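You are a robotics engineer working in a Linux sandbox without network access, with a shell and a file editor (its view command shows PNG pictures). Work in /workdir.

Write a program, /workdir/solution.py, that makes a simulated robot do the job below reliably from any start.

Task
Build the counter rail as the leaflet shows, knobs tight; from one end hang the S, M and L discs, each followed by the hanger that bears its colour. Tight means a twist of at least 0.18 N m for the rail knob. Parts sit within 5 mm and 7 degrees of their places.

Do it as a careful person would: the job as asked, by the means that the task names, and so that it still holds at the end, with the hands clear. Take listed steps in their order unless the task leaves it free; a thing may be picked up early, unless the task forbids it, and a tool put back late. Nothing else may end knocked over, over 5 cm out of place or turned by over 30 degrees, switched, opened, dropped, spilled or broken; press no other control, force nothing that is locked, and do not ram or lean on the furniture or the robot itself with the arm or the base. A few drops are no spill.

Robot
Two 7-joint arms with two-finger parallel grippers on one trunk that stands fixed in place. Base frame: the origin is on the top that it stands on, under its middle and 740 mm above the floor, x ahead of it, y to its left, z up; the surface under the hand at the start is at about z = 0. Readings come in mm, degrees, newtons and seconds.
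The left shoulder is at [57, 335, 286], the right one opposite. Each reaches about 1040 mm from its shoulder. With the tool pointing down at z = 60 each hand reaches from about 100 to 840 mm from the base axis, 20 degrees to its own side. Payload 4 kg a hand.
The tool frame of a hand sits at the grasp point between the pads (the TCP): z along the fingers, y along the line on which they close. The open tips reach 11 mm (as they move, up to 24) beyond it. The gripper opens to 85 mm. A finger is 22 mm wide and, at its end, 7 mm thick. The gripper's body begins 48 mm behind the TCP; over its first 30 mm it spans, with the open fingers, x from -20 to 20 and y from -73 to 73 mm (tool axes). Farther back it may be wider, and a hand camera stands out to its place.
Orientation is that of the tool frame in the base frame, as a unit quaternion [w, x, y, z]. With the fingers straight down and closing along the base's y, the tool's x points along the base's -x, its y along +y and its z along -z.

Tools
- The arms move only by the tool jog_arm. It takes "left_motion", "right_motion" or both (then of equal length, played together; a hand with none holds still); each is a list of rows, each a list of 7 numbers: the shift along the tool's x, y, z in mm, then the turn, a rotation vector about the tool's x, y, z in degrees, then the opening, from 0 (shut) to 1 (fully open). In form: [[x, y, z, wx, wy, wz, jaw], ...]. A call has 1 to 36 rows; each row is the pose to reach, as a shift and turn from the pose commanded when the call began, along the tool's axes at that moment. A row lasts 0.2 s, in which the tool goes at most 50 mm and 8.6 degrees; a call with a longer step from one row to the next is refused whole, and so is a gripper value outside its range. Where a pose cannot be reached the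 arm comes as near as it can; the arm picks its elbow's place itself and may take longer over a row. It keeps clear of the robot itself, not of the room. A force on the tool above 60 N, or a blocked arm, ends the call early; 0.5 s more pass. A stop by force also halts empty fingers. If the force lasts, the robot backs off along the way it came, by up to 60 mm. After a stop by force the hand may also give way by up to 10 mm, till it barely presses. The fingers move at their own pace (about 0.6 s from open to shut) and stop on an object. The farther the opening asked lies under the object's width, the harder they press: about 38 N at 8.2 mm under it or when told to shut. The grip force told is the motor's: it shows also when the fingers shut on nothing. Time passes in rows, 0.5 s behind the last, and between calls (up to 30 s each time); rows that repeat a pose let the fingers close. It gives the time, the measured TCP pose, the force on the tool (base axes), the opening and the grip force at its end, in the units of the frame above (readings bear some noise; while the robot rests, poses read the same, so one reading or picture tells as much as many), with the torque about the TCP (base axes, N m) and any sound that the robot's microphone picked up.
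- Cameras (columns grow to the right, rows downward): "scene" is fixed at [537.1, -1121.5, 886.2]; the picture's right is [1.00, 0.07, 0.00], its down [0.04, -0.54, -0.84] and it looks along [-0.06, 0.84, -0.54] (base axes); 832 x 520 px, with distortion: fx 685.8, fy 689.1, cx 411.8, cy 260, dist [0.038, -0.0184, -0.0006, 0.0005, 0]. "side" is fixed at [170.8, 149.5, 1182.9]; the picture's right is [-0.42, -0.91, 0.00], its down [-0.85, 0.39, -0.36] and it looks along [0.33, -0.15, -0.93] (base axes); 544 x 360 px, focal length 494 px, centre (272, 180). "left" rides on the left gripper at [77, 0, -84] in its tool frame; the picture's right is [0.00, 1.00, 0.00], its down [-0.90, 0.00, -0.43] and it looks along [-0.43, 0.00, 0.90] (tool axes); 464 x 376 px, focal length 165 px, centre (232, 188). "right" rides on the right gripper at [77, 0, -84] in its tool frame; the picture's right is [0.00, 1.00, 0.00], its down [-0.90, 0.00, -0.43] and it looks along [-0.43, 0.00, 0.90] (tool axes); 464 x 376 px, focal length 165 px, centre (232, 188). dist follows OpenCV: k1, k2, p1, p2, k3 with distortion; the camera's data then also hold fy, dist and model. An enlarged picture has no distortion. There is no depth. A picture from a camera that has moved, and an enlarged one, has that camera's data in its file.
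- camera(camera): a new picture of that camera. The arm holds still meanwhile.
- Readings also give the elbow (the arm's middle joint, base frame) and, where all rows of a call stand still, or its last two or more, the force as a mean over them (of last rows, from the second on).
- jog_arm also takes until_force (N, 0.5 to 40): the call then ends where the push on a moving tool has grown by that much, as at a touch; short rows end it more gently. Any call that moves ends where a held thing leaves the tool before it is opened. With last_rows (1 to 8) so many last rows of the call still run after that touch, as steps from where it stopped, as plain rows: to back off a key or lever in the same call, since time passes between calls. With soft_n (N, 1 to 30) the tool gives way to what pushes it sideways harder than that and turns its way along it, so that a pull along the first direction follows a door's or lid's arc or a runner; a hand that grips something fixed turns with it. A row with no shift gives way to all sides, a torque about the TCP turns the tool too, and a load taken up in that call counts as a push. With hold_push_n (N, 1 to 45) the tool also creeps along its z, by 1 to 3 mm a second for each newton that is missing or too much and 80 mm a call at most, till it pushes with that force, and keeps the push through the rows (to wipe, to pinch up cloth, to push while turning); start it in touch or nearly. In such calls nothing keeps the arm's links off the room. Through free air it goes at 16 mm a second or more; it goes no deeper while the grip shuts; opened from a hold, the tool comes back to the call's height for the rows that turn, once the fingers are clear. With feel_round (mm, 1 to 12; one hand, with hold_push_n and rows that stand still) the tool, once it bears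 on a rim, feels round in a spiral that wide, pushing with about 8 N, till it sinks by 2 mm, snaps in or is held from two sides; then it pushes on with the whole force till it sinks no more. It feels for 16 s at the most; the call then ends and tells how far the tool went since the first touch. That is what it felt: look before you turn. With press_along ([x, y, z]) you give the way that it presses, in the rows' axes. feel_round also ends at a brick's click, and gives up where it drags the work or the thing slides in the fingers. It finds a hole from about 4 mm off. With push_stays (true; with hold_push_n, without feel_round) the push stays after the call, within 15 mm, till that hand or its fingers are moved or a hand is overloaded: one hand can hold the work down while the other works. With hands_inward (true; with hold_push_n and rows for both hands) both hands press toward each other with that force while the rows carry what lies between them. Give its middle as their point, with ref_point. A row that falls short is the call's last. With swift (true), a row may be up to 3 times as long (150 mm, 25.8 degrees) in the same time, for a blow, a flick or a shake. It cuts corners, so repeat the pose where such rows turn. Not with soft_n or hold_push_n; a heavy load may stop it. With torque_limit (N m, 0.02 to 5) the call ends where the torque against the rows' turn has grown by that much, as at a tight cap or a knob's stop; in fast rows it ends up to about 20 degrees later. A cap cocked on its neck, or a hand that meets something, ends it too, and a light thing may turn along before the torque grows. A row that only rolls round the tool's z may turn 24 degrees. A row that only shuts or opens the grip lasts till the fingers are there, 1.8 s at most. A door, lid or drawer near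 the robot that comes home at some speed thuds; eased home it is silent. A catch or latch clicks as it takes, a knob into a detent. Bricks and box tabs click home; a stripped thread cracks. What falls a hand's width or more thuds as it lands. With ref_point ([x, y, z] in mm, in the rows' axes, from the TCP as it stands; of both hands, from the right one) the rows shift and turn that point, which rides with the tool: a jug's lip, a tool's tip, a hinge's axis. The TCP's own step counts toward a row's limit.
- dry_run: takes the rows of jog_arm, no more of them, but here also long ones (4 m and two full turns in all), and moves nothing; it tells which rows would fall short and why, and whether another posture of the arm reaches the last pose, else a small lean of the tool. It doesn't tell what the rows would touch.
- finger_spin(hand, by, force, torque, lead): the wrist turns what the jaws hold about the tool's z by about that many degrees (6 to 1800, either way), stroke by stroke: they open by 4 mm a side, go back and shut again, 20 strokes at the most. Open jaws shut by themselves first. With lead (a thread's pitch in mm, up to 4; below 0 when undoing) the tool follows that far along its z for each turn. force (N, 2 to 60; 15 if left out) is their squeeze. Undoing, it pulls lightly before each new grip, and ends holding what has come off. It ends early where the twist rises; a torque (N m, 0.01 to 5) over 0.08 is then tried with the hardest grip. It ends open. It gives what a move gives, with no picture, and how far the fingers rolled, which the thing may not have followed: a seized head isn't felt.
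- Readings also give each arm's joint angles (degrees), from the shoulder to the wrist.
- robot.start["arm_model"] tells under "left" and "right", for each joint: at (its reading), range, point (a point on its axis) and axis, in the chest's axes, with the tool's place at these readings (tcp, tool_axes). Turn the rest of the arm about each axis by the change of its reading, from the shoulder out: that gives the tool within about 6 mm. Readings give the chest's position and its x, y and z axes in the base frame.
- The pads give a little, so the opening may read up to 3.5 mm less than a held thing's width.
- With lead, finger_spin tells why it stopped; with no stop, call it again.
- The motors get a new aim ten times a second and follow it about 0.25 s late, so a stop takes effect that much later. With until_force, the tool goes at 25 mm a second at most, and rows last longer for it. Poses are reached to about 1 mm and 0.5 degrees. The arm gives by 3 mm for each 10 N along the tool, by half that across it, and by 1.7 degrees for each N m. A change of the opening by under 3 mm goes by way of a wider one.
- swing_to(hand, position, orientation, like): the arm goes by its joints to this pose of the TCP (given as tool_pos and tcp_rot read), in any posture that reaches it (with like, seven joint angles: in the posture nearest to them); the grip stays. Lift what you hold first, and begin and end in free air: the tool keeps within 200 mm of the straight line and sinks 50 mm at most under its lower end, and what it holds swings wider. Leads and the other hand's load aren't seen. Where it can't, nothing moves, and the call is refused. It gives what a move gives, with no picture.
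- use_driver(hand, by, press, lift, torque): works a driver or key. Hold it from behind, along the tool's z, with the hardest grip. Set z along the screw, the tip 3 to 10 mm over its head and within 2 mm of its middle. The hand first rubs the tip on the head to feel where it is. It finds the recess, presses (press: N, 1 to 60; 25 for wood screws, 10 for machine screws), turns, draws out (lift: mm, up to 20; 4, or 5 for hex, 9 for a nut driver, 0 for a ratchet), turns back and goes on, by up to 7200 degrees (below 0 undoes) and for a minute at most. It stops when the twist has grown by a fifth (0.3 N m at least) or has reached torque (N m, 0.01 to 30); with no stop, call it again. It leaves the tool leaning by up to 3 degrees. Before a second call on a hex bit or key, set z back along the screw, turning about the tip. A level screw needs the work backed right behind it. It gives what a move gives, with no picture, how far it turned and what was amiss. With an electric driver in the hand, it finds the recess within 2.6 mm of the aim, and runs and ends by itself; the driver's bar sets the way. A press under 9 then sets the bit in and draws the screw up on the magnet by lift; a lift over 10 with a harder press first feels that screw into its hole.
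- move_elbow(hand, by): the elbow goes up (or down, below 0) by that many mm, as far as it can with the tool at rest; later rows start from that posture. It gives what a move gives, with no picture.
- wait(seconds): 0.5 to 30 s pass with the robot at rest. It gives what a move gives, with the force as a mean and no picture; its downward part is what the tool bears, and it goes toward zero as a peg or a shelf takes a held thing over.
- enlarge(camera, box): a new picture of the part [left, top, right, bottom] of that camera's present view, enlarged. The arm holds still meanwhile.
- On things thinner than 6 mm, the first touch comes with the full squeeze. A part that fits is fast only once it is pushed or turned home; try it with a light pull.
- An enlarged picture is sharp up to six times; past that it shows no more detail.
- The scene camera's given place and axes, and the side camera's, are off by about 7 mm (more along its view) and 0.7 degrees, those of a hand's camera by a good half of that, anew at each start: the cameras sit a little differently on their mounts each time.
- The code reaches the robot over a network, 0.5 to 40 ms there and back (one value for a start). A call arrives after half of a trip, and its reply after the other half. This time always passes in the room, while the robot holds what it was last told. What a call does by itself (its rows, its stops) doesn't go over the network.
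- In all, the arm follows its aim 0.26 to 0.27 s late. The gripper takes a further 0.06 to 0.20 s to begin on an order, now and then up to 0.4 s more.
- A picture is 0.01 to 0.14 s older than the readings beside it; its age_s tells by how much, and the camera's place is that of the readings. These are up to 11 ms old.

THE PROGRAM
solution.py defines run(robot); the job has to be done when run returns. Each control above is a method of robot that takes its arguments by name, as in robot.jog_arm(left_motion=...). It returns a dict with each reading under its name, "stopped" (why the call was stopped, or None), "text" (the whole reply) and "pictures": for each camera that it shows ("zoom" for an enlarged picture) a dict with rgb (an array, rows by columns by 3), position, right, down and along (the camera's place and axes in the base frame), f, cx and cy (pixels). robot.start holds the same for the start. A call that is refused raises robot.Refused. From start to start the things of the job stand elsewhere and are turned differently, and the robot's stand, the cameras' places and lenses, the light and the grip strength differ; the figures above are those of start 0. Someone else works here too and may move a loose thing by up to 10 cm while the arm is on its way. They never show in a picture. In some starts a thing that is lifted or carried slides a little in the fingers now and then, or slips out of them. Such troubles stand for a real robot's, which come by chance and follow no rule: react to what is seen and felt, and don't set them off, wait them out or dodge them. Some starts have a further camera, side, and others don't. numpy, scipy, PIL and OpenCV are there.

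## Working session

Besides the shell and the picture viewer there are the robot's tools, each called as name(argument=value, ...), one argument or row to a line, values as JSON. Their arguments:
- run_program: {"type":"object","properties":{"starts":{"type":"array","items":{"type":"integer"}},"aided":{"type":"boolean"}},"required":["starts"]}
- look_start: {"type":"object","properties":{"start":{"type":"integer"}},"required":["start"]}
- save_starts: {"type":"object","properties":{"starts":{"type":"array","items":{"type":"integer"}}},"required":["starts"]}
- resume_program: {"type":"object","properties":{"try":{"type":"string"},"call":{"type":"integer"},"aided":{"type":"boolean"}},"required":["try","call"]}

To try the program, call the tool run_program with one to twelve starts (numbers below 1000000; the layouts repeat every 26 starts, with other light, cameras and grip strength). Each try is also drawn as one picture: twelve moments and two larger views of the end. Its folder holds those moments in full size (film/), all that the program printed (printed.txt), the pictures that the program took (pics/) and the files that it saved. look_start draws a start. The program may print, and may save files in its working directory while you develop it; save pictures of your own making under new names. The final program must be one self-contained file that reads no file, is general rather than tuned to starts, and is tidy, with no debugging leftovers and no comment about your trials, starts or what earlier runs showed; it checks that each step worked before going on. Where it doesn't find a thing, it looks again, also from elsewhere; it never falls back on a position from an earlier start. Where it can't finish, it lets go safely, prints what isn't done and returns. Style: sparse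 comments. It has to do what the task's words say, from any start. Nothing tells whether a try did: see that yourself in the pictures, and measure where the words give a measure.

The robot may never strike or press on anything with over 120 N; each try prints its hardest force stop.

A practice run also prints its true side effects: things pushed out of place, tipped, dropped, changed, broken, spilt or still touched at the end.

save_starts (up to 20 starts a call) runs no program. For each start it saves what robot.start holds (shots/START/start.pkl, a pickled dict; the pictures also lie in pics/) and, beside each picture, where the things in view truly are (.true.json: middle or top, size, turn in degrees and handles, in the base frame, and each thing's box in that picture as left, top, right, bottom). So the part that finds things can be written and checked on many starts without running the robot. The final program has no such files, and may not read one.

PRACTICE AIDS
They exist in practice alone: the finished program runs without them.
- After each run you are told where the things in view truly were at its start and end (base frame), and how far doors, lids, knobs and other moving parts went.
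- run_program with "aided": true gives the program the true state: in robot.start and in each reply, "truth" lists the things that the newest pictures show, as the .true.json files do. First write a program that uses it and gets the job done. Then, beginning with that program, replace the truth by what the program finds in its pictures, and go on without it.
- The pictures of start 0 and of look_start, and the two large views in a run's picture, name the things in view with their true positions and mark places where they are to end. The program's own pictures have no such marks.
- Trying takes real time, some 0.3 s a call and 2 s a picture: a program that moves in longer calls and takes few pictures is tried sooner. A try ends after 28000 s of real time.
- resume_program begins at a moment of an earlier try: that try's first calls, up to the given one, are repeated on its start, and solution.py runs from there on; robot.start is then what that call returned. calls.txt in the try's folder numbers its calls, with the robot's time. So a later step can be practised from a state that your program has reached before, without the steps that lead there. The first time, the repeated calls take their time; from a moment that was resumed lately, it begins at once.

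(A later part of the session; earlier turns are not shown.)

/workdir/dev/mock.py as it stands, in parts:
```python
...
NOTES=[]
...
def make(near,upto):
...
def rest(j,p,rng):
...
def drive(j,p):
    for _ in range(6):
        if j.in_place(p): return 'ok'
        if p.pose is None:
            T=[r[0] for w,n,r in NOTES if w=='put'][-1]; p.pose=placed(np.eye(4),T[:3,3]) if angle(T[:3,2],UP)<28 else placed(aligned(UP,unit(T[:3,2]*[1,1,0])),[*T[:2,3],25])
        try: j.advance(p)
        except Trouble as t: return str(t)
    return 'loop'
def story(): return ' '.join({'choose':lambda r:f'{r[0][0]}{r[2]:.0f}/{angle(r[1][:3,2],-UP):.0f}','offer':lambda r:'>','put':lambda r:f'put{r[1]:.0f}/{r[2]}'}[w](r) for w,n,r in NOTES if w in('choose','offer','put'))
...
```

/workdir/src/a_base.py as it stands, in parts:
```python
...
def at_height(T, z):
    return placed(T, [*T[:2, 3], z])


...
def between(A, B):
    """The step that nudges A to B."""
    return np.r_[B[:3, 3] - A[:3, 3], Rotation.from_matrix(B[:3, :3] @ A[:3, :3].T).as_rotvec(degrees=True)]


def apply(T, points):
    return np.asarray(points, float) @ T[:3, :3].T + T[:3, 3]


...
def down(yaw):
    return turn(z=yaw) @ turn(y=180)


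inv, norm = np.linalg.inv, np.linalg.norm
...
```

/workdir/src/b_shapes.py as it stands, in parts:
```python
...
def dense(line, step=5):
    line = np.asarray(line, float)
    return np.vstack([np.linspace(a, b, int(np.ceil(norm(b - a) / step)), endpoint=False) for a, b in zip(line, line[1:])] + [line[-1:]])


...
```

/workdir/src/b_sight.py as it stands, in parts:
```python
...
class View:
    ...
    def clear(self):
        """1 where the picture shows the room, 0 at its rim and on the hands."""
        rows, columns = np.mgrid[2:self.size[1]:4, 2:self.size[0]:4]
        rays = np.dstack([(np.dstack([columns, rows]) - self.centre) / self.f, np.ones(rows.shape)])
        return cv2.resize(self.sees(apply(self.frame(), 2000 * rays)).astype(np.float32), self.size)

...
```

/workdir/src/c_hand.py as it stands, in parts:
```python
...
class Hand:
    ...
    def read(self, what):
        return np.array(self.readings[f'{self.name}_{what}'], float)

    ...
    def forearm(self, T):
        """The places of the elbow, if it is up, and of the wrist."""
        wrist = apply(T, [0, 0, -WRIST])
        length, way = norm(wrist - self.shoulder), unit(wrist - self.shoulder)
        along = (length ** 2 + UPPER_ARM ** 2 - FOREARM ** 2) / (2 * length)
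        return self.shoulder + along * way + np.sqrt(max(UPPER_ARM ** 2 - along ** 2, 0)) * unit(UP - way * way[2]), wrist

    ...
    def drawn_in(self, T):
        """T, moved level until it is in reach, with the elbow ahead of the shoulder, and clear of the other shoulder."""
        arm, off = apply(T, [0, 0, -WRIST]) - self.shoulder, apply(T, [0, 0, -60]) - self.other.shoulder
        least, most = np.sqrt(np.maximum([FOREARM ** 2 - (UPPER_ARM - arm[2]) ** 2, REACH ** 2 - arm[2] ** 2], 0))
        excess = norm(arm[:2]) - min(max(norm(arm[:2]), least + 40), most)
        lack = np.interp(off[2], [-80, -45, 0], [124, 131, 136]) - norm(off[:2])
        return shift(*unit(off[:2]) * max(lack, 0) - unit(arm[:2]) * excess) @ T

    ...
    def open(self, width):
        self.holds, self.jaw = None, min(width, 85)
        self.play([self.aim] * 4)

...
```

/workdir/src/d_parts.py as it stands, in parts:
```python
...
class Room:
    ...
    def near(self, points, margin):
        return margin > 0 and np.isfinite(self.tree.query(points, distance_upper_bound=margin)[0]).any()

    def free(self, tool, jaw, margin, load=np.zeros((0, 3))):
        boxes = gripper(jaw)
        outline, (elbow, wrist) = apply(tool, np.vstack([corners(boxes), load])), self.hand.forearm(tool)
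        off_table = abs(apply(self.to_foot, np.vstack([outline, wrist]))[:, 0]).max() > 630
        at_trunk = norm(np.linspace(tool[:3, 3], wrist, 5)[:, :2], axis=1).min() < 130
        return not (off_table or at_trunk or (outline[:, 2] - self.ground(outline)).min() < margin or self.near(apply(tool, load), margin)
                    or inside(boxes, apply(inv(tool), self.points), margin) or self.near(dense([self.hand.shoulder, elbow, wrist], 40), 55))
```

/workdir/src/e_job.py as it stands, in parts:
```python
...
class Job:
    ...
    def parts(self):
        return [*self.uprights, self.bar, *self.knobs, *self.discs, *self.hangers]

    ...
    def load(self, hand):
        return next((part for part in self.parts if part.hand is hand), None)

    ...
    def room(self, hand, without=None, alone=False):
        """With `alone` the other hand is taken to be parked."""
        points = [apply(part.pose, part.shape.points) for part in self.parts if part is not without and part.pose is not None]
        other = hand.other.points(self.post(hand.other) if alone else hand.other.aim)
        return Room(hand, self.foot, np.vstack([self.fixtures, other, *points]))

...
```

```bash
cd /workdir; cat src/e_job.py
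```

```text
# Finding things

POSTS = {'left': shift(220, 190, 345) @ down(210), 'right': shift(-330, -340, 400) @ turn(z=25) @ turn(y=-60) @ down(180)}
RIGHT_STANDS = [shift(-200, -60, 320) @ down(60), shift(-200, -40, 320) @ turn(x=-20) @ down(170), shift(-160, -60, 320) @ down(260)]
LEFT_STANDS = [shift(330, 210, 345) @ turn(x=-15) @ down(130), shift(360, 60, 345) @ down(90), shift(150, 70, 330) @ turn(y=-28) @ down(90),
               shift(200, -30, 345) @ down(90), shift(20, -110, 320) @ turn(x=-10) @ down(90), shift(-180, -30, 345) @ down(90),
               shift(-360, 40, 345) @ down(90), shift(-200, 130, 345) @ turn(y=25) @ down(90), shift(-100, 0, 320) @ turn(y=-22) @ down(20),
               shift(0, 80, 345) @ down(90), shift(60, 0, 320) @ turn(x=-22) @ down(190)]
INKS = ('blue', 'green', 'red', 'yellow', 'dark', 'metal', 'plumb')
HOVER = 70


class Job:
    def __init__(self, robot):
        self.readings = dict(robot.start)
        self.hands = self.left, self.right = [Hand(robot, name, self.readings) for name in ('left', 'right')]
        self.left.other, self.right.other = self.right, self.left
        self.uprights, self.knobs = ([kind(f'{side} {kind.__name__.lower()}', x) for side, x in zip(('first', 'second'), SOCKETS)] for kind in (Upright, Knob))
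        self.bar, self.discs, self.hangers = Bar('bar', 0), [Disc(colour) for colour in ('yellow', 'green', 'red')], []
        self.foot, self.fixtures, self.background, self.tight = None, None, None, set()

    @property
    def parts(self):
        return [*self.uprights, self.bar, *self.knobs, *self.discs, *self.hangers]

    def lost(self):
        return [part for part in self.parts if part.pose is None]

    def load(self, hand):
        return next((part for part in self.parts if part.hand is hand), None)

    def find_foot(self):
        """Finds the foot and calibrates the hand cameras on it; gives the views of the kit taken on the way."""
        owners = {hand.name: hand for hand in self.hands}
        views = [View(picture, self.hands, owners.get(name)) for name, picture in self.readings['pictures'].items()]
        for hand in self.hands:
            hand.travel(at_height(hand.aim, 345))
        for attempt in range(3):
            foot = Survey(views, shift(550) @ turn(z=90), ['wood']).search(FOOT, 0)[0][0]
            foot = foot @ turn(z=180 * (foot[:2, 1] @ foot[:2, 3] > 0))
            sockets, kit = [], []
            for hand, stand in [(self.right, T) for T in RIGHT_STANDS + [POSTS['right']]] + [(self.left, T) for T in LEFT_STANDS]:
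                hand.travel(foot @ shift(y=-15 * attempt) @ stand)
                hand.rest()
                kit += self.overview(hand)
                if -350 < stand[0, 3] < 300:
                    sockets += [hand.look(apply(foot, point), size + 30 * attempt) for point, size in FOOT.close_ups]
            try:
                self.foot = calibrate(self.hands, foot, sockets)
                return kit
            except Trouble:
                views += kit
                self.left.travel(foot @ LEFT_STANDS[0])
        raise Trouble('the foot was not found')

    def find_kit(self):
        views = self.find_foot()
        self.fixtures = apply(self.foot, np.vstack([FOOT_BLOCK, LEAFLET]))
        survey = Survey(views, self.foot, INKS)
        survey.keep_to_board()
        self.seek(survey, trusting=True)
        for _ in range(2):
            if self.lost():
                self.resurvey()
        if self.lost():
            raise Trouble(f'the {self.lost()[0].name} was not found')
        views += [self.right.look(disc.pose[:3, 3], 125) for disc in self.discs]
        merits = {disc: letter_merits(disc, views) for disc in self.discs}
        self.discs = max(itertools.permutations(self.discs), key=lambda discs: sum(merits[disc][letter] for disc, letter in zip(discs, 'SML')))
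        note('letters', None, str([(disc.colour, [round(float(m), 2) for m in merits[disc].values()]) for disc in self.discs]))
        for disc, span, x, next_x in zip(self.discs, (107, 122, 137), NOTCHES[::2], NOTCHES[1::2]):
            disc.station = x
            self.hangers.append(Hanger(disc.colour, span, next_x))
        self.seek(survey, trusting=True)
        self.fixtures = np.vstack([self.fixtures] + [apply(part.pose, part.holder) for part in self.parts if part.pose is not None])
        self.background, survey.views = survey, None

    def overview(self, hand):
        return [hand.look(), hand.look(apply(hand.pose(), [0, 0, 320]), 520)]

    def resurvey(self, stands=LEFT_STANDS):
        """Looks over the table again, and seeks each part that is not where it was."""
        self.park(self.right)
        views = self.overview(self.right)
        for stand in stands:
            self.go(self.left, self.foot @ stand)
            self.left.rest()
            views += self.overview(self.left)
        for part in self.parts:
            fast = self.in_place(part) and (part in self.uprights or self.tight and part in (self.bar, *self.knobs))
            if part.pose is not None and not fast:
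                pose, score = fit(part.shape, [part.pose], views[1::2], (2, 2, 2, 2, 2, 2))
                note('still', part, pose, score)
                if score < part.sure or norm(pose[:3, 3] - part.pose[:3, 3]) > 3:
                    self.inspect(part, part.pose)
        if self.lost() and stands is LEFT_STANDS:
            survey = Survey(views, self.foot, INKS)
            if self.background:
                survey.discount(self.background)
            self.seek(survey)

    def plausible(self, part, pose):
        """Whether the part could rest so: on something, and not in it."""
        room, points = self.room(self.left, part, alone=True), apply(pose, part.shape.points)
        heights = points[:, 2] - room.ground(points)
        others = [apply(other.pose, other.shape.points) for other in self.parts if other is not part and other.pose is not None]
        sunk = (heights < -8) | (cKDTree(np.vstack(others + [np.zeros(3)])).query(points)[0] < 5)
        return sunk.mean() < 0.3 and (heights.min() < 20 or room.near(points, 20))

    def guesses(self, survey, part, height=None):
        """The likeliest poses of the part in the survey, as (merit, support, pose)."""
        views, spread = survey.views[1::2], (6, 6, 6, 6, 6, 10) if height is None else (6, 6, 2, 2, 2, 10)
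        twins = part.shape.twins[0] if isinstance(part, (Upright, Hanger)) else [np.eye(4)]
        trials = [(*fit(part.shape, [pose @ twin for twin in twins], views, spread), merit) for pose, merit in survey.search(part.shape, height)]
        trials = sorted((trial for trial in trials if self.plausible(part, trial[0])), key=lambda trial: -trial[1] ** 2 * trial[2])[:3]
        trials = [(*settle(part.shape, pose, views, spread), merit) for pose, _, merit in trials]
        return [(merit * score ** 2, score, pose) for pose, score, merit in trials]

    def seek(self, survey, trusting=False):
        """Finds the lost parts. With `trusting`, a clear match of a part that stands as in the kit needs no closer look."""
        survey.erase(FOOT, self.foot)
        for part in self.parts:
            if part.pose is not None:
                survey.erase(part.shape, part.pose)
        for part in self.lost() if trusting else ():
            _, score, pose = max(self.guesses(survey, part, part.stowed), key=lambda guess: guess[0], default=(0, 0, None))
            note('seek', part, pose, score)
            if score > part.sure + 0.03:
                part.pose = pose
                survey.erase(part.shape, pose)
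        for part in self.lost():
            tried, guesses = [], self.guesses(survey, part, part.stowed) + self.guesses(survey, part)
            if part.station is not None:
                pose, score = fit(part.shape, [self.foot @ shift(part.station, 0, part.seated)], survey.views[1::2], (2, 2, 4, 4, 4, 4))
                guesses += [(1, score, pose)] * int(score > part.sure and self.plausible(part, pose))
            for _, score, pose in sorted(guesses, key=lambda guess: -guess[0])[:4]:
                note('guess', part, pose, score)
                points = apply(pose, part.shape.points)
                if all(tree.query(points)[0].mean() > 5 for tree in tried) and self.inspect(part, pose):
                    survey.erase(part.shape, part.pose)
                    break
                tried.append(cKDTree(points))
        for pair in (self.uprights, self.knobs):
            if not any(part.pose is None or self.in_place(part) for part in pair):
                pair[0].pose, pair[1].pose = sorted((part.pose for part in pair), key=lambda T: (inv(self.foot) @ T)[0, 3])

    def vantage(self, hand, part, azimuth):
        """A free pose from which the hand's camera sees the part from about that side."""
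        point, options = apply(part.pose, part.shape.points.mean(0)), []
        room, around = self.room(hand), self.room(hand, part)
        lowest = 260 if self.lost() or not self.hangers else 0
        for distance, slant, aside in itertools.product((230, 320, 420), (50, 35, 20), (0, -30, 30)):
            side = turn(z=azimuth + aside)
            way = (side @ turn(y=slant))[:3, 2]
            hidden = around.near(point + np.outer(range(25, distance, 6), way), 8)
            for lean, yaw in itertools.product((0, 20, 40), range(0, 360, 45)):
                tool = side @ turn(y=lean) @ down(yaw)
                tool = placed(tool, point + distance * way - apply(tool, CAMERA[:3, 3]))
                x, y, z = apply(inv(tool @ CAMERA), point)
                if abs(x) < 0.7 * z and -0.7 * z < y < 0.1 * z and tool[2, 3] > lowest:
                    options.append((distance / 5 - slant + abs(aside) / 2 + lean / 3 + 100 * hidden + hand.strain(tool), tool))
        for cost, tool in sorted(options, key=lambda option: option[0]):
            if cost < np.inf and all(room.free(shift(z=up) @ tool, 85, 25) for up in (0, 70, 140)):
                return tool
        raise Trouble('there is no view from that side')

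    def inspect(self, part, guess):
        """Looks at a likely place from several sides; sets the part's pose, and tells whether it is there."""
        part.pose, views, sides = guess, [], [0, 90, 180, 270]
        for hand in self.hands:
            for side in list(sides) if len(sides) > 1 else ():
                with contextlib.suppress(Trouble):
                    self.untangle(hand)
                    self.park(hand.other)
                    self.go(hand, self.vantage(hand, part, side))
                    hand.rest()
                    views += self.close_views(part, [hand])
                    sides.remove(side)
        pose, score = settle(part.shape, guess, views, (5, 5, 5, 4, 4, 4), part.shape.twins) if views else (None, 0)
        for _ in range(2 * (part in self.knobs and score > 0)):
            pose, score = fit(KNOB, knob_poses(pose, views), views, (3, 3, 3, 2, 2, 2))
        note('inspect', part, pose, score, views)
        part.pose = pose if score > part.sure else None
        return score > part.sure

    def close_views(self, part, hands=None):
        spots = [(apply(part.pose, point), size) for point, size in part.shape.close_ups]
        return [hand.look(point, size) for hand in hands or self.hands for point, size in spots if hand.faces(point)]

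    def spot(self, part, spread=(4, 4, 1.5, 3, 3, 5), hands=None, count=5, axes=np.eye(4)):
        """Measures a part that is at rest; gives how far it is from where it was thought to be."""
        views = self.close_views(part, hands)
        pose, score = fit(part.shape, scattered(part.pose, spread, count, axes), views, spread, axes) if views else (None, 0)
        note('spot', part, pose, score, views)
        if score < part.sure - 0.1 * bool(hands):
            part.pose = None
            raise Trouble(f'the {part.name} is not where it was')
        moved, part.pose = norm(pose[:3, 3] - part.pose[:3, 3]), pose
        return moved

    def feel(self, part):
        """Measures how the part sits in the fingers, where it may have slid or swung."""
        hand = part.hand
        hand.rest()
        tool, spread = hand.pose(), (4, 0.7, 4, 0.7, 5 if part.swings else 0.1, 1)
        part.pose = tool @ part.held
        views = self.close_views(part)
        fall = tool[:3, 1] * tool[2, 1] - UP
        slides = [shift(*fall * by) @ part.pose for by in (0, 7, 14, 22, 30)]
        swings = [tool @ turn(y=swing) @ inv(tool) @ T for T in slides[:2] for swing in part.swings]
        pose, score = fit(part.shape, slides + swings, views, spread, tool)
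        if score < part.sure + 0.1:
            swings = [tool @ turn(y=swing) @ inv(tool) @ T for T in slides for swing in range(-96, 97, 8) if part.swings]
            pose, score = fit(part.shape, scattered(pose, (9, 1, 9, 3, spread[4], 3), 20, tool) + swings, views, spread, tool)
        note('feel', part, pose, score, views, float(hand.read('force')[2]), hand.width())
        if score < part.sure - 0.05:
            self.put_down(part)
            part.pose = None
            raise Trouble(f'the {part.name} is not seen in the hand')
        part.pose, part.held, hand.holds = pose, inv(tool) @ pose, hand.width()

    # Moving about

    def room(self, hand, without=None, alone=False):
        """With `alone` the other hand is taken to be parked."""
        points = [apply(part.pose, part.shape.points) for part in self.parts if part is not without and part.pose is not None]
        other = hand.other.points(self.post(hand.other) if alone else hand.other.aim)
        return Room(hand, self.foot, np.vstack([self.fixtures, other, *points]))

    def post(self, hand):
        return hand.drawn_in(self.foot @ POSTS[hand.name])

    def go(self, hand, goal, jaw=None):
        """Takes the hand to the goal: out, across and in. A load stays low for as long as there is room."""
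        part = self.load(hand)
        room, load = self.room(hand, part), apply(part.held, part.shape.points[::2]) if part else np.zeros((0, 3))
        width = hand.holds or max(hand.jaw, jaw or 0)

        def clear(route, margin, sag=0):
            poses = [T for start, end in zip(route, route[1:]) for T in hand.path(start, end, 60 if margin < 10 else 100, 50, True)]
            return all(room.free(shift(z=-drop) @ T, width, margin, load) for T in poses for drop in {0, sag})

        def way_out(T):
            steps = [(*step, up) for radius in (90, 200) for up in (0, 40) for step in arc(radius, -90, 225, 8)]
            asides = [T, T @ shift(z=-110)] + [shift(*self.foot[:3, :3] @ step) @ T for step in steps]
            return next((aside for margin in (3, -3) for aside in asides if aside is T or hand.strain(aside) < np.inf
                         if clear([T, aside, at_height(aside, max(aside[2, 3], 480))], margin)), T)

        def in_lane(T, y):
            return shift(*self.foot[:3, 1] * (y - (inv(self.foot) @ T)[1, 3])) @ T

        def crossings():
< truncated lines 255-319 >
...[*map(self.left.drawn_in, tools[:-6]), *tools[-6:]])), seat, tools))
        return next((seat for strain, seat, tools in sorted(options, key=lambda option: option[0])
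                     if strain < np.inf and all(room.free(tool, part.grasps[0].width + 10, margin) for tool in tools)), None)

    # Picking up and regrasping

    def wishes(self, part):
        """(hand, grasps, test of a grasp), those first that leave the fewest regrasps before the part can be mounted."""
        room, every = self.room(self.left, part, alone=True), part.grasps + part.spare

        @functools.cache
        def mountable(grasp):
            return self.best_seat(part, inv(grasp.tool), room, 1) is not None

        def passable(grasp):
            return part not in self.knobs and any(agree(grasp, last) and mountable(last) for last in part.grasps)

        wishes = [(self.left, part.grasps, mountable), (self.right, every, passable), (self.left, every, bool), (self.right, every, bool)]
        return [wish for wish in wishes if wish[0] is not part.hand]

    def opening(self, part, grasp, room):
        """How wide the fingers may be on their way to the grasp; None if they don't fit there."""
        tool = part.pose @ grasp.tool
        if part.hand and not agree(Grasp(inv(part.held), part.hand.holds, part.hand.holds + 12), grasp):
            return None
        return next((gap for gap in (grasp.gap, grasp.width + 8) if room.free(tool, grasp.width + 1, -0.5)
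                     and all(room.free(tool @ shift(z=-back), gap, min(back / 8 - 0.5, 3)) for back in (0, 20, 45, HOVER))), None)

    def choose(self, part):
        """The best (hand, grasp, opening) for taking the part."""
        for hand, grasps, suits in self.wishes(part):
            options, room = [], self.room(hand, alone=not part.hand)
            for grasp in grasps:
                tool = part.pose @ grasp.tool
                lean, failures = angle(tool[:3, 2], -UP), sum(norm(between(tool, other)) < 12 for other in part.failed)
                if lean < (105 if part.hand else 72) and failures < 2:
                    strain = max(hand.strain(tool), hand.strain(hand.drawn_in(tool @ shift(z=-HOVER))))
                    options.append((grasp.cost + strain + 30 * failures + lean ** 2 / (400 if part.hand else 100), grasp))
            for cost, grasp in sorted(options, key=lambda option: option[0]):
                gap = self.opening(part, grasp, room) if cost < np.inf else None
                if gap and suits(grasp):
                    return hand, grasp, gap
        raise Trouble(f'the {part.name} cannot be reached')

    def pick(self, part):
        """Takes the part from where it lies, or from the other hand."""
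        giver = part.hand
        for _ in range(5):
            hand, grasp, gap = self.choose(part)
            note('choose', part, hand.name, part.pose @ grasp.tool, grasp.width, grasp.cost)
            part.failed.append(part.pose @ grasp.tool)
            if not giver:
                self.park(hand.other)
            self.go(hand, part.pose @ grasp.tool @ shift(z=-HOVER), gap)
            hand.rest()
            if self.spot(part, (4, 4, 4 if giver else 1.5, 3, 3, 5)) < 5:
                tool = hand.drawn_in(part.pose @ grasp.tool)
                hand.swing(hand.drawn_in(tool @ shift(z=-HOVER)))
                if hand.touch(tool, 8, speed=25):
                    if norm(hand.aim[:3, 3] - tool[:3, 3]) > 4:
                        raise Trouble('the fingers met something')
                    hand.move(hand.aim @ shift(z=-1))
                if self.spot(part, (1.5, 1.5, 0.3, 0.5, 0.5, 1), self.hands if giver else [hand], 2, hand.aim) < 2.5:
                    break
                hand.move(hand.aim @ shift(z=-HOVER))
            part.failed.pop()
        else:
            raise Trouble(f'the {part.name} does not keep still')
        pose, part.pose = part.pose, None
        hand.grip(grasp.width)
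        part.pose, part.hand, part.grasp, part.held = pose, hand, grasp, inv(hand.pose()) @ pose
        part.held[1, 3] = inv(grasp.tool)[1, 3]
        part.failed.pop()
        if giver:
            self.withdraw(giver, 12)
            return self.park(giver)
        if self.on_stud(part):
            return
        others = cKDTree(np.vstack([apply(other.pose, other.shape.points) for other in self.parts if other is not part]))
        rising = np.vstack([apply(shift(z=up) @ pose, part.shape.points) for up in np.arange(18, part.lift, 4)])
        lift = part.lift if others.query(rising, distance_upper_bound=3)[0].min() > 3 else 13
        if hand.touch(shift(z=lift) @ hand.aim, 12, speed=25):
            raise Trouble(f'the {part.name} is caught')

    def withdraw(self, hand, room):
        hand.open(hand.width() + room)
        hand.move(hand.aim @ shift(z=-HOVER))
        hand.rest()

    def release(self, part, room=14):
        hand, part.hand = part.hand, None
        part.pose = hand.pose() @ part.held
        self.withdraw(hand, room)

    def meeting(self, part, grasp):
        """The pose of the part, over the rail, that suits both the hand that holds it and the one that is to take it."""
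        giver = part.hand
        tools = {giver: inv(part.held), giver.other: grasp.tool}
        facing = aligned(tools[self.right][:3, 2] - tools[self.left][:3, 2], [0, 1, 0]) @ shift(*-tools[giver][:3, 3])
        options = []
        for x, z, yaw, roll, pitch in itertools.product((0, -80), (340, 400, 450), (0, -30, 30), (0, -25, 25), range(0, 360, 30)):
            pose = shift(self.foot[0, 3] + x, 0, z) @ turn(z=yaw) @ turn(x=roll) @ turn(y=pitch) @ facing
            leans = np.array([angle((pose @ tool)[:3, 2], -UP) for tool in tools.values()])
            if leans.max() < 100:
                strain = sum(hand.strain(pose @ tool @ shift(z=-back)) for hand, tool in tools.items() for back in (0, HOVER))
                options.append((strain + z / 10 + (leans ** 2).sum() / 400, pose))
        rooms, load = {hand: self.room(hand, part, alone=True) for hand in self.hands}, apply(part.held, part.shape.points)
        return next((pose for cost, pose in sorted(options, key=lambda option: option[0]) if cost < np.inf
                     and all(rooms[hand].free(pose @ tool, 85, 40, load[:None if hand is giver else 0]) for hand, tool in tools.items())), None)

    def offer(self, part):
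        """Holds the part out so that the other hand can take it by a better grasp; tells whether there is one."""
        giver = part.hand
        self.park(giver.other)
        own = Grasp(inv(part.held), giver.holds, giver.holds + 18)
        for _, grasps, suits in self.wishes(part):
            for grasp in sorted(grasps, key=lambda grasp: grasp.cost):
                pose = self.meeting(part, grasp) if agree(own, grasp) and part.admits(grasp) and suits(grasp) else None
                if pose is not None:
                    note('offer', part, giver.name, pose @ own.tool, pose @ grasp.tool)
                    self.go(giver, pose @ own.tool)
                    self.feel(part)
                    return True
        return False

    def put_down(self, part):
        """Sets the part on a free place of the board within easy reach; a knob as nearly upright as the hand can lean."""
        hand, room = part.hand, self.room(part.hand, part)
        load = apply(part.held, part.shape.points)
        wanted = placed(aligned(part.pose[:3, 2], UP) @ hand.aim if part in self.knobs else hand.aim, [0, 0, 0])
        axis, lean = unit(np.cross(wanted[:3, 2], -UP)), angle(wanted[:3, 2], -UP)
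        spots = sorted(apply(self.foot, grid(range(-360, 361, 30), (-120, -100, -20, 100), [BOARD])), key=lambda spot: norm(spot - part.pose[:3, 3]))
        spots = [spot for spot in spots if not room.near(spot, 45) and self.left.strain(placed(down(self.left.bearing(shift(*spot)) + 180), spot + 120 * UP)) < np.inf]

        def fits(hand, tool):
            return all(room.free(T, part.grasp.gap, 3) and hand.strain(T) < 40 for T in (tool, tool @ shift(z=-HOVER)))

        for picky, most, spot, yaw in itertools.product((True, False), (68, 58, 48, 30, 0), spots, sorted(range(-150, 181, 30), key=abs)):
            level = turn(z=yaw) @ turn(*axis * max(lean - most, 0)) @ wanted
            points = apply(level, load)
            tool = shift(*spot - [*points[:, :2].mean(0), points[:, 2].min()]) @ level
            again = shift(*spot + 14 * UP) @ turn(z=yaw + 180) @ turn(*axis * (lean - 45)) @ wanted @ shift(z=-20)
            if fits(hand, shift(z=4) @ tool) and (lean < most + 10 or not picky or any(fits(self.left, again @ turn(z=flip)) for flip in (0, 180))):
                if all(room.free(shift(z=up) @ tool, hand.holds, 3, load) for up in (4, 40, 100, 160)):
                    note('put', part, tool @ part.held, lean, most)
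                    self.go(hand, shift(z=30) @ tool)
                    hand.touch(shift(z=-6) @ tool, 3, speed=20)
                    self.release(part, 20)
                    if part in self.knobs and lean > 30:
                        self.inspect(part, part.pose)
                    return
        raise Trouble('there is no free place')

    # Mounting

    def lower(self, part, seat):
        """Lowers the part into its seat by feel, and tries a little to the side where it sticks."""
        hand, rng = self.left, np.random.default_rng(1)
        for attempt, aside in enumerate([(0, 0)] * 2 + [*arc(1.5, 0, 300, 6), *arc(2.8, 30, 330, 6)]):
            twist = rng.choice([-0.3, 0, 0.3]) * (attempt > 1)
            target = seat @ shift(*aside) @ turn(z=twist) @ inv(part.held)
            hand.move(at_height(target, hand.aim[2, 3]))
            hand.touch(shift(z=-5) @ target, part.push)
            gap = hand.pose()[2, 3] - target[2, 3]
            note('lower', part, hand.pose() @ part.held, attempt, gap)
            if gap < part.play:
                return
            hand.move(shift(z=7) @ hand.aim, speed=25)
            hand.swing(hand.aim)
            if attempt % 4 == 0:
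                self.feel(part)
        if part in self.knobs:
            self.put_down(part)
            part.pose = None
        raise Trouble(f'the {part.name} does not go in')

    def tighten(self, knob):
        hand = self.left
        for _ in range(2):
            hand.play([hand.aim @ knob.held @ turn(z=-10 * k) @ inv(knob.held) for k in range(1, 16)], hold_push_n=4)
        knob.held = inv(hand.pose()) @ placed(hand.pose() @ knob.held, [*self.seat(knob)[:2, 3], (hand.pose() @ knob.held)[2, 3]])
        for _ in range(6):
            reply = hand.call('finger_spin', hand=hand.name, by=1800, lead=1.0, force=20, torque=0.28)
            hand.aim, hand.holds, hand.jaw = hand.pose(), None, hand.width()
            note('spin', knob, hand.aim @ knob.held, reply['text'].splitlines()[-1][-110:])
            if 'rose to the torque asked for' in reply['text']:
                self.tight.add(knob)
                break

    def mount(self, part, seat):
        hand = self.left
        if part in self.knobs:
            part.held = placed(turn(y=180), part.held[:3, 3])
            seat = placed(turn(z=hand.bearing(seat) - 25), seat[:3, 3])
        way = [seat @ T for T in part.approach()]
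        gaps = [norm(between(inv(seat) @ T, inv(seat) @ part.pose)[1:]) for T in way]
        if part in self.hangers and min(gaps) < 40 and abs((inv(self.foot) @ part.pose)[0, 3]) < SOCKETS[1]:
            way = way[np.argmin(gaps):]
        else:
            self.go(hand, way[0] @ inv(part.held))
        if len(way) > 5:
            self.feel(part)
        for pose in way[:-4]:
            hand.move(pose @ inv(part.held), speed=90, spin=20)
        hand.swing(hand.aim)
        self.feel(part)
        if part in self.knobs:
            part.held = placed(turn(y=180), part.held[:3, 3])
        for pose in way[-4:]:
            if hand.touch(pose @ inv(part.held), 5, speed=20):
                note('touched', part, hand.pose() @ part.held)
        self.lower(part, seat)
        self.finish(part)

    def finish(self, part):
        if part in self.knobs:
            self.tighten(part)
        self.release(part)
        self.spot(part, (2, 2, 4, 3, 3, 4))

    def advance(self, part):
        """One step toward mounting the part, from whatever state it is in."""
        if not part.hand:
            if self.lost():
                return self.resurvey()
            self.pick(part)
        if self.on_stud(part) and part.hand is self.left and part.grasp in part.grasps:
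            return self.finish(part)
        self.feel(part)
        if part.hand is self.left and part.grasp in part.grasps:
            seat = self.best_seat(part, part.held, self.room(self.left, part, alone=True), -4)
            if seat is not None:
                self.park(self.right)
                return self.mount(part, seat)
        if part not in self.knobs and self.offer(part):
            return self.pick(part)
        self.put_down(part)

    def recover(self):
        """Finds out which hand still holds its part, and opens the others a little."""
        for hand in self.hands:
            part = self.load(hand)
            if part and hand.jaw == 0 and hand.width() > 2:
                hand.holds = hand.width()
            else:
                if part:
                    part.hand = part.pose = None
                if hand.jaw == 0:
                    hand.open(hand.width() + 16)
            self.untangle(hand)

    def build(self):
        self.find_kit()
        steps, checked = collections.Counter(), False
        while True:
            part = next((part for part in self.parts if not self.in_place(part)), None)
            if part is None and checked:
                return
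            steps[part] += 1
            if steps[part] > 14:
                raise Trouble('it does not get any further')
            try:
                self.recover()
                if part is None:
                    self.resurvey(LEFT_STANDS[-3:])
                else:
                    self.advance(part)
                checked = part is None
            except Trouble as trouble:
                print(f'{part.name if part else "last look"}: {trouble}')

    def leave(self):
        """Sets down what a hand still holds, and takes the hands away."""
        if self.fixtures is None:
            return
        self.recover()
        for part in self.parts:
            if part.hand:
                part.pose = part.hand.pose() @ part.held
                self.put_down(part)
        for hand in self.hands:
            self.park(hand)


def run(robot):
    job = Job(robot)
    for stage in (job.build, job.leave):
        try:
            stage()
        except Trouble as trouble:
            print(f'Stopped, as {trouble}.')
    undone = [part.name for part in job.parts if not job.in_place(part)] + ['hangers'] * (not job.hangers)
    print('Not done: ' + ', '.join(undone) if undone else 'The rail is built and hung.')
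```

```bash
cd /workdir; sed -n 236,322p src/e_job.py; cat dev/mock.py dev/drop2.py dev/cfg.py dev/trace.py dev/rep.sh dev/ed.py
```

```text
        """Takes the hand to the goal: out, across and in. A load stays low for as long as there is room."""
        part = self.load(hand)
        room, load = self.room(hand, part), apply(part.held, part.shape.points[::2]) if part else np.zeros((0, 3))
        width = hand.holds or max(hand.jaw, jaw or 0)

        def clear(route, margin, sag=0):
            poses = [T for start, end in zip(route, route[1:]) for T in hand.path(start, end, 60 if margin < 10 else 100, 50, True)]
            return all(room.free(shift(z=-drop) @ T, width, margin, load) for T in poses for drop in {0, sag})

        def way_out(T):
            steps = [(*step, up) for radius in (90, 200) for up in (0, 40) for step in arc(radius, -90, 225, 8)]
            asides = [T, T @ shift(z=-110)] + [shift(*self.foot[:3, :3] @ step) @ T for step in steps]
            return next((aside for margin in (3, -3) for aside in asides if aside is T or hand.strain(aside) < np.inf
                         if clear([T, aside, at_height(aside, max(aside[2, 3], 480))], margin)), T)

        def in_lane(T, y):
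            return shift(*self.foot[:3, 1] * (y - (inv(self.foot) @ T)[1, 3])) @ T

        def crossings():
            for height in np.arange(first[2, 3], last[2, 3] - 60, 15) if part else ():
                for y in (95, -105):
                    yield [at_height(first, height)] + [in_lane(T, y) for T in (at_height(first, height), at_height(last, height), last)]
            for height in np.arange(max(first[2, 3], last[2, 3]), 560, 15):
                yield [at_height(first, height), at_height(last, height)]

        first, last = way_out(hand.aim), way_out(goal)
        across = next((route for route in crossings() if clear(route, 22, 15 if part else 0) and clear([route[-1], last], -3)), None)
        if across is None:
            raise Trouble('there is no clear way')
        for end in (first, *across, last, goal):
            if end is across[-1] and jaw:
                hand.jaw = jaw
            if norm(between(hand.aim, hand.drawn_in(end))) > 0.5:
                poses = hand.way(hand.aim, end)
                roomy = [room.free(T, width, 12, load) for T in [hand.aim] + poses]
                for fast, run in itertools.groupby(zip(poses, roomy, roomy[1:]), lambda step: step[1] and step[2]):
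                    if hand.glide([T for T, _, _ in run], **{} if fast else {'until_force': 10}):
                        raise Trouble('the hand met something on its way')

    def park(self, hand):
        if norm(between(hand.aim, self.post(hand))) > 5:
            self.go(hand, self.post(hand))
            hand.rest()

    def untangle(self, hand):
        """Brings an arm whose joints have wound up back to its first posture."""
        if hand.tangled():
            with contextlib.suppress(Trouble):
                hand.touch(hand.aim @ shift(z=-HOVER), 10, speed=25)
                hand.touch(at_height(hand.aim, max(hand.aim[2, 3], 430)), 10, speed=25)
            hand.swing(hand.drawn_in(at_height(self.post(hand), 430)), hand.posture)

    def seat(self, part):
        """Where the part belongs, given how the parts under it stand."""
        x, y, yaw = part.station, 0, 0
        tops = [(inv(self.foot) @ upright.pose)[:2, 3] for upright in self.uprights if upright.pose is not None]
        if part is self.bar:
            (x, y), yaw = np.mean(tops, 0), np.degrees(np.arctan2(*(tops[1] - tops[0])[::-1]))
        elif part in self.knobs:
            x, y = tops[self.knobs.index(part)]
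        elif part not in self.uprights:
            bar = inv(self.foot) @ self.bar.pose
            yaw = wrap(2 * heading(bar)) / 2
            x, y, _ = apply(placed(turn(z=yaw), bar[:3, 3]), [x, 0, 0])
        return self.foot @ shift(x, y, part.seated) @ turn(z=yaw)

    def in_place(self, part):
        if part.pose is None or part.hand or part.station is None:
            return False
        seat = self.foot @ shift(part.station, 0, part.seated)
        errors = [between(seat @ turn(z=yaw), part.pose) for yaw in part.turns]
        askew = min(norm(error[3:]) for error in errors)
        return norm(errors[0][:3]) < 4.2 and (part in self.tight if part in self.knobs else askew < 6)

    def on_stud(self, part):
        return part in self.knobs and norm(between(self.seat(part), part.pose)[:3] * [1, 1, 0.3]) < 4

    def best_seat(self, part, held, room, margin):
        """Of the seats that look alike, the one that suits the left arm best with the part held so; None if none does."""
        options = []
        for yaw in part.turns:
            seat = self.seat(part) @ turn(z=yaw)
            tools = [seat @ T @ inv(held) for T in (*part.approach(), shift(z=part.play))]
            options.append((max(map(self.left.strain, [*map(self.left.drawn_in, tools[:-6]), *tools[-6:]])), seat, tools))
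        return next((seat for strain, seat, tools in sorted(options, key=lambda option: option[0])
                     if strain < np.inf and all(room.free(tool, part.grasps[0].width + 10, margin) for tool in tools)), None)

exec(open('/workdir/dev/off2.py').read())
import random
NOTES=[]
def note(w,p,*r): NOTES.append((w,p.name if p else None,r))
class Rob:
    class Refused(Exception): pass
    def __init__(s):
        s.start={'chest position':[0,0,286],'t':0,'pictures':{n:{'rgb':np.ones((376,464,3))} for n in('left','right')}}
        for n,y in(('left',500),('right',-200)): s.start.update({f'{n}_tool_pos':[420,y,340],f'{n}_tcp_rot':[0,0,1,0],f'{n}_joint angles':[0]*7,f'{n}_gripper_width':85,f'{n}_force':[0,0,0]})
WARN=[]
def setpose(h,T):
    h.readings[f'{h.name}_tool_pos']=T[:3,3]; h.readings[f'{h.name}_tcp_rot']=np.roll(Rotation.from_matrix(T[:3,:3]).as_quat(),1)
    tw,b,r=h.wrist_angles(T); old=-h.side*h.read('joint angles')[6]; r=old+wrap(r-old) if getattr(h,'init',0) else r; h.init=1
    h.readings[f'{h.name}_joint angles']=[0,10,0,0,0,50]+[-h.side*r]
    h.readings[f'{h.name}_elbow']=h.forearm(T)[0]
    L=norm(apply(T,[0,0,-WRIST])-h.shoulder)
    if abs(r)>178 or b>120 or b<10 or tw>150 or L>715: WARN.append((h.name,int(tw),int(b),int(r),int(L)))
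def play(h,poses,**o):
    for T in poses: setpose(h,T); h.aim=T; h.readings['t']+=.2
    if h.jaw: h.readings[f'{h.name}_gripper_width']=h.jaw
    return False
def grip(h,w): h.jaw=0.; h.holds=w; h.readings[f'{h.name}_gripper_width']=w
Hand.play=play; Hand.grip=grip; Hand.swing=lambda h,g,like=None: play(h,[g])
Job.spot=lambda s,p,*a,**k:0
def feel(s,p): p.pose=p.hand.pose()@p.held
Job.feel=feel; Job.tighten=lambda s,k:s.tight.add(k)
def lower(s,p,seat): s.left.move(seat@inv(p.held))
Job.lower=lower
def inspect(s,p,T): p.pose=placed(np.eye(4),T[:3,3]) if angle(T[:3,2],UP)<28 else placed(aligned(UP,unit(T[:3,2]*[1,1,0])),[*T[:2,3],25])
Job.inspect=inspect
_go=Job.go
def go(s,h,g,jaw=None):
    n=len(WARN); a=h.aim; _go(s,h,g,jaw)
    if len(WARN)>n: WARN[n:]=[(w,'from',between(down(0),a).round().tolist(),'to',between(down(0),g).round().tolist()) for w in WARN[n:]]
Job.go=go
_rel=Job.release
def release(s,p,room=14):
    h=p.hand; lo=apply(h.aim@p.held,p.shape.points)[:,2].min()
    if lo<BOARD: h.move(shift(z=BOARD-lo)@h.aim)
    _rel(s,p,room)
Job.release=release
def make(near,upto):
    j=Job(Rob()); F=j.foot=(shift(452.6,-.2) if near else shift(487.8,35.1))@turn(z=45)
    for d,x in zip(j.discs,NOTCHES[::2]): d.station=x
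    j.hangers=[Hanger(d.colour,s,x) for d,s,x in zip(j.discs,(107,122,137),NOTCHES[1::2])]
    for p,xy in zip(j.parts,[(280,80),(370,80),(0,-130),(280,-125),(370,-125),(385,-20),(275,-20),(330,-20),(-334,-20),(-389,-20),(-279,-20)]): p.pose=F@shift(*xy,p.stowed)
    j.fixtures=np.vstack([apply(F,np.vstack([FOOT_BLOCK,LEAFLET]))]+[apply(p.pose,p.holder) for p in j.parts])
    for p in j.parts[:upto]:
        p.pose=F@shift(p.station,0,p.seated)
        if p in j.knobs: j.tight.add(p)
    for h,T in((j.left,LEFT_STANDS[-1]),(j.right,POSTS['right'])): h.aim=h.drawn_in(F@T); setpose(h,h.aim)
    return j
def rest(j,p,rng):
    room=j.room(j.left,p,True)
    while 1:
        R={Upright:lambda:turn(y=90)@turn(z=90*rng.randrange(4)),Bar:lambda:turn(x=rng.choice([90,180,270])),Knob:lambda:turn(x=rng.choice([90,120,153,180])),
           Disc:lambda:turn(y=rng.choice([90,-90])),Hanger:lambda:turn(y=rng.choice([90,-90]))}[type(p)]()
        yaw=rng.uniform(0,360) if p is not j.bar else rng.gauss(0,6)
        T=j.foot@shift(rng.uniform(-400,400) if p in j.hangers else rng.uniform(-260,420),rng.uniform(-190,130))@turn(z=yaw)@R
        P=apply(T,p.shape.points); T[2,3]+=(room.ground(P)-P[:,2]).max(); P=apply(T,p.shape.points); L=apply(inv(j.foot),P)
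        g=room.ground(P)
        if not room.near(P,1.5) and L[:,1].max()<140 and L[:,1].min()>-215 and (g==g.max()).mean()>.5: return T
def drive(j,p):
    for _ in range(6):
        if j.in_place(p): return 'ok'
        if p.pose is None:
            T=[r[0] for w,n,r in NOTES if w=='put'][-1]; p.pose=placed(np.eye(4),T[:3,3]) if angle(T[:3,2],UP)<28 else placed(aligned(UP,unit(T[:3,2]*[1,1,0])),[*T[:2,3],25])
        try: j.advance(p)
        except Trouble as t: return str(t)
    return 'loop'
def story(): return ' '.join({'choose':lambda r:f'{r[0][0]}{r[2]:.0f}/{angle(r[1][:3,2],-UP):.0f}','offer':lambda r:'>','put':lambda r:f'put{r[1]:.0f}/{r[2]}'}[w](r) for w,n,r in NOTES if w in('choose','offer','put'))
if __name__=='__main__':
    if sys.argv[1]=='nom':
        for near in(0,1):
            j=make(near,0)
            for p in j.parts:
                NOTES.clear(); WARN.clear(); t=time.time(); t0=j.readings['t']; r=drive(j,p); print(near,p.name,r,story(),f'{time.time()-t:.1f}s',int(j.readings['t']-t0),WARN[:1])
    else:
        for k in eval(sys.argv[1]):
            for seed in range(int(sys.argv[2]),int(sys.argv[3])):
                rng=random.Random(seed*20+k); j=make(seed%3==0,k); p=j.parts[k]; p.pose=T=rest(j,p,rng)
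                NOTES.clear(); WARN.clear(); t=time.time(); r=drive(j,p)
                print(k,seed,p.name,j and apply(inv(j.foot),apply(T,p.shape.points.mean(0))).round(),r,story(),f'{time.time()-t:.0f}s',WARN[len(WARN)//2:][:1] or '')

import random
ARM = {'rows': None, 'todo': None}
_play = Hand.play
def __play(self, poses, **options):
    if ARM['rows'] is not None and self.holds:
        if ARM['rows'] < len(poses):
            n, ARM['rows'] = ARM['rows'], None
            if n > 12: _play(self, poses[:n - 12], **options); poses, n = poses[n - 12:], 12
            rows = [[*between(np.eye(4), inv(self.aim) @ T).tolist(), (0 if k < n else (self.holds + 6) / 85)] for k, T in enumerate((poses + poses[-1:] * 4)[:n + 4])]
            self.call('jog_arm', **{f'{self.name}_motion': rows}); self.aim = poses[:n + 4][-1]
            print(f"{self.readings['t']:6.0f} FORCED DROP at", between(np.eye(4), inv(JOB[0].foot) @ poses[n])[:3])
            poses = poses[n + 4:][:10] or [self.aim]; poses = poses + poses[-1:] * (5 - len(poses))
        else:
            ARM['rows'] -= len(poses)
    return _play(self, poses, **options)
Hand.play = __play
_go = Job.go
def __go(self, hand, goal, jaw=None):
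    part = next((p for p in self.parts if p.hand is hand), None)
    if ARM['todo'] is None and self.hangers:
        ARM['rng'] = random.Random(str(self.left.posture) + str(self.right.posture) + SALT); ARM['todo'] = [self.parts[k] for k in WHICH(ARM['rng'])]
    if part and part in ARM['todo'] and (part not in self.knobs or goal[2, 3] > 150):
        ARM['todo'].remove(part); ARM['rows'] = min(ARM['rng'].randint(0, 32), ARM['rng'].randint(0, 40))
    try: _go(self, hand, goal, jaw)
    finally:
        if ARM['rows'] is not None and self.hangers and part: ARM['rows'] = 0; hand.rest()
Job.go = __go
def tighten(self, knob): self.tight.add(knob)
Job.tighten = tighten; Knob.seated = 234.5
_in_place, _adv2, COUNT = Job.in_place, Job.advance, collections.Counter()
def in_place(self, part): return (part in SKIPPED or self.parts.index(part) > LAST and bool(self.hangers) and IN_BUILD()) or _in_place(self, part)
def IN_BUILD():
    import sys
    f = sys._getframe(2)
    return f.f_code.co_name == 'build' or f.f_back.f_code.co_name == 'build' and f.f_code.co_name == '<genexpr>'
SKIPPED = set()
Job.in_place = in_place
def adv(self, part):
    COUNT[part] += 1
    if COUNT[part] > 9:
        print('GAVE UP', part.name)
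        if part in (*self.discs, *self.hangers, *self.knobs) and not part.hand:
            for p in self.lost() + [part]:
                SKIPPED.add(p); p.pose = shift(z=-900) if p.pose is None else p.pose
            return
        raise RuntimeError
    _adv2(self, part)
Job.advance = adv
_res = Job.resurvey
def res(self, stands=LEFT_STANDS):
    if stands is LEFT_STANDS:
        n = len(LOG)
        try: _res(self)
        finally:
            seen = {}
            for e in LOG[n:]:
                for t in e['truth'] or []: seen[t['name'], tuple(np.round(np.array(t['centre']) / 15))] = t
            for t in seen.values():
                if any(k in t['name'] for k in ('knob', 'disc', 'upright', 'bar', 'hanger')) and not (t['tilt'] < 5 and any(p.pose is not None and norm((p.pose[:3, 3] - t['centre'])[:2]) < 6 for p in self.parts)):
                    note('TRUTH', None, t['name'], apply(inv(self.foot), t['centre']), 'yaw', wrap(t['yaw'] - 45.), 'tilt', t['tilt'], n)
Job.resurvey = res

SALT, LAST = 'a', 2
def WHICH(rng): return [0, 1, 2]


import pickle, traceback, time
np.set_printoptions(suppress=True, precision=1, linewidth=220)
LOG, JOB, PICS = [], [], open('pics.bin', 'wb')
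_init, _view, _run = Job.__init__, View.__init__, run
def __init(self, robot): _init(self, robot); JOB.append(self)
def __view(self, picture, hands, owner=None):
    _view(self, picture, hands, owner); self.n = len(LOG)
    at = PICS.tell(); pickle.dump(picture['rgb'], PICS); PICS.flush()
    LOG.append(dict(at=at, pic={k: v for k, v in picture.items() if k != 'rgb'}, hand=owner and owner.name, tools={h.name: (h.pose(), float(h.read('gripper_width'))) for h in hands}, t=hands[0].readings['t'], truth=hands[0].readings.get('truth')))
Job.__init__, View.__init__ = __init, __view
NOTES = []
def note(what, part, *rest):
    job = JOB[0]; out = []
    for r in rest:
        if isinstance(r, np.ndarray) and r.shape == (4, 4): out.append(between(np.eye(4), inv(job.foot) @ r))
        elif isinstance(r, list): out.append(f'pics {r[0].n}-{r[-1].n}' if r else 'no pics')
        elif isinstance(r, (float, np.floating)): out.append(f'{r:.2f}')
        else: out.append(r)
    NOTES.append((what, getattr(part, 'name', None), [[v.n for v in r] if isinstance(r, list) else r for r in rest], len(LOG)))
    print(f"{job.readings['t']:6.0f} {what:7s}", getattr(part, 'name', part), *out)
STATES = []
def state(job):
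    return dict(t=job.readings['t'], foot=job.foot, fixtures=job.fixtures, tight=[p.name for p in job.tight],
                parts=[(p.name, p.station, p.pose, p.held, p.hand and p.hand.name, None) for p in job.parts],
                hands=[{k: getattr(h, k) for k in ('aim', 'jaw', 'mount', 'holds', 'balance', 'posture')} for h in job.hands])
_advance = Job.advance
_call = Hand.call
def __call(self, control, **a):
    if control == 'move_elbow': print(f"{self.readings['t']:6.0f} elbow", self.name, self.read('joint angles').round(), end=' ')
    r = _call(self, control, **a)
    if control == 'move_elbow': print(self.read('joint angles').round())
    if 'out of reach' in r['text'] and control != 'move_elbow' or 'blocked' in r['text']: print(f"{self.readings['t']:6.0f} SHORT", self.name, between(np.eye(4), inv(JOB[0].foot if JOB[0].foot is not None else np.eye(4)) @ self.pose()).round(), self.read('joint angles').round())
    return r
Hand.call = __call
def __advance(self, part):
    STATES.append(pickle.loads(pickle.dumps(state(self)))); return _advance(self, part)
Job.advance = __advance
def run(robot):
    try: _run(robot)
    except Exception: print(traceback.format_exc())
    finally:
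        job = JOB[0]
        pickle.dump(dict(log=LOG, notes=NOTES, states=STATES, foot=job.foot, mounts={h.name: (h.mount, h.balance) for h in job.hands}), open('log.pkl', 'wb'))
        print('RSS', __import__('resource').getrusage(0).ru_maxrss // 1024, 'CPU', int(time.process_time()))
        print('END', job.readings['t'], [p.name for p in job.parts if not job.in_place(p)], '\n' * 2500)
for d in runs/$1_start*; do echo "== $d"; grep -v '^$' $d/printed.txt | grep -v -E '^ +[0-9]+ (spot|feel|lower|seek|spin|letters|still'"$2"')|^The rail|^Not done|^RSS|^ +(File|try|stage|~|self|if )|^Traceback|^TypeE|^RuntimeE|: the part slipped' | sed -E 's/ +/ /g; s/(-?[0-9]+)\.[0-9]? /\1 /g; s/(first|second) (upright|knob)/\2/; s/the part slipped in the fingers/slip/' | cut -c1-${3:-125}; done
def sub(f,a,b):
    f='/workdir/src/'+f+'.py' if '/' not in f else f
    s=open(f).read(); assert s.count(a)==1,(f,a,s.count(a)); open(f,'w').write(s.replace(a,b))
```

```bash
cd /workdir; cat > /tmp/nc.py <<'E'
exec(open('/workdir/dev/mock.py').read().split("if __name__")[0])
_g=Job.go
def go(s,h,g,jaw=None):
    try: _g(s,h,g,jaw)
    except Trouble as t:
        F=inv(s.foot); print('FAIL',h.name,'from',between(down(0),F@h.aim).round(),'to',between(down(0),F@g).round(),'other',between(down(0),F@h.other.aim).round(), s.load(h) and s.load(h).name)
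        part=s.load(h); room=s.room(h,part)
        for nm,T in(('from',h.aim),('to',g)):
            for z in (T[2,3],400,480,550):
                U=h.drawn_in(at_height(T,z)); elbow,wrist=h.forearm(U)
                print(nm,round(z),room.free(U,40,22),room.free(U,40,3),'trunk',norm(np.linspace(U[:3,3],wrist,5)[:,:2],axis=1).min().round(),'arm',room.near(dense([h.shoulder,elbow,wrist],40),55), 'wristx',apply(F,wrist).round())
        raise
Job.go=go
for k,seed in((3,3),(8,7),(10,0)):
    rng=random.Random(seed*20+k); j=make(seed%3==0,k); p=j.parts[k]; p.pose=T=rest(j,p,rng)
    NOTES.clear(); r=drive(j,p); print(k,seed,r,story())
E
python /tmp/nc.py
```

```text
FAIL left from [  60.    0.  320.   -3.  -32. -167.] to [-257.   69.  113.  -20.  -47.  -39.] other [-330. -340.  400.   79.   17. -136.] None
from 320 True True trunk 431.0 arm False wristx [ 60. 116. 607.]
from 400 True True trunk 431.0 arm False wristx [ 60. 116. 687.]
from 480 True True trunk 431.0 arm False wristx [ 60. 116. 767.]
from 550 True True trunk 431.0 arm False wristx [ 60. 116. 837.]
to 113 False True trunk 141.0 arm False wristx [-429.  232.  312.]
to 400 True True trunk 141.0 arm False wristx [-429.  232.  599.]
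to 480 True True trunk 141.0 arm False wristx [-429.  232.  679.]
to 550 True True trunk 141.0 arm False wristx [-429.  232.  749.]
3 3 there is no clear way l28/50
FAIL left from [ 220.  190.  345.   -0.    0. -150.] to [-63.  87. 649. -23. -21. -31.] other [-25. -25. 450.  54. -53.  15.] None
from 345 True True trunk 604.0 arm False wristx [220. 190. 655.]
from 400 True True trunk 604.0 arm False wristx [220. 190. 710.]
from 480 True True trunk 604.0 arm False wristx [220. 190. 790.]
from 550 True True trunk 576.0 arm False wristx [196. 214. 860.]
to 649 True True trunk 251.0 arm False wristx [-136.  228.  915.]
to 400 False True trunk 274.0 arm False wristx [-145.  163.  666.]
to 480 False False trunk 274.0 arm False wristx [-145.  163.  746.]
to 550 False False trunk 267.0 arm False wristx [-143.  180.  816.]
8 7 there is no clear way r6/0 > l6/31
FAIL right from [-330. -340.  400.   79.   17. -136.] to [ -25.   92.  127.  -23.  -47. -167.] other [ 220.  190.  345.   -0.    0. -150.] None
from 400 True True trunk 660.0 arm False wristx [-573. -453.  555.]
from 400 True True trunk 660.0 arm False wristx [-573. -453.  555.]
from 480 True True trunk 660.0 arm False wristx [-573. -453.  635.]
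from 550 True True trunk 660.0 arm False wristx [-573. -453.  705.]
to 127 False True trunk 361.0 arm False wristx [ 44. 254. 382.]
to 400 False True trunk 361.0 arm False wristx [ 44. 254. 655.]
to 480 True True trunk 328.0 arm False wristx [  1. 238. 735.]
to 550 True True trunk 280.0 arm False wristx [-60. 215. 805.]
10 0 there is no clear way r6/35
```

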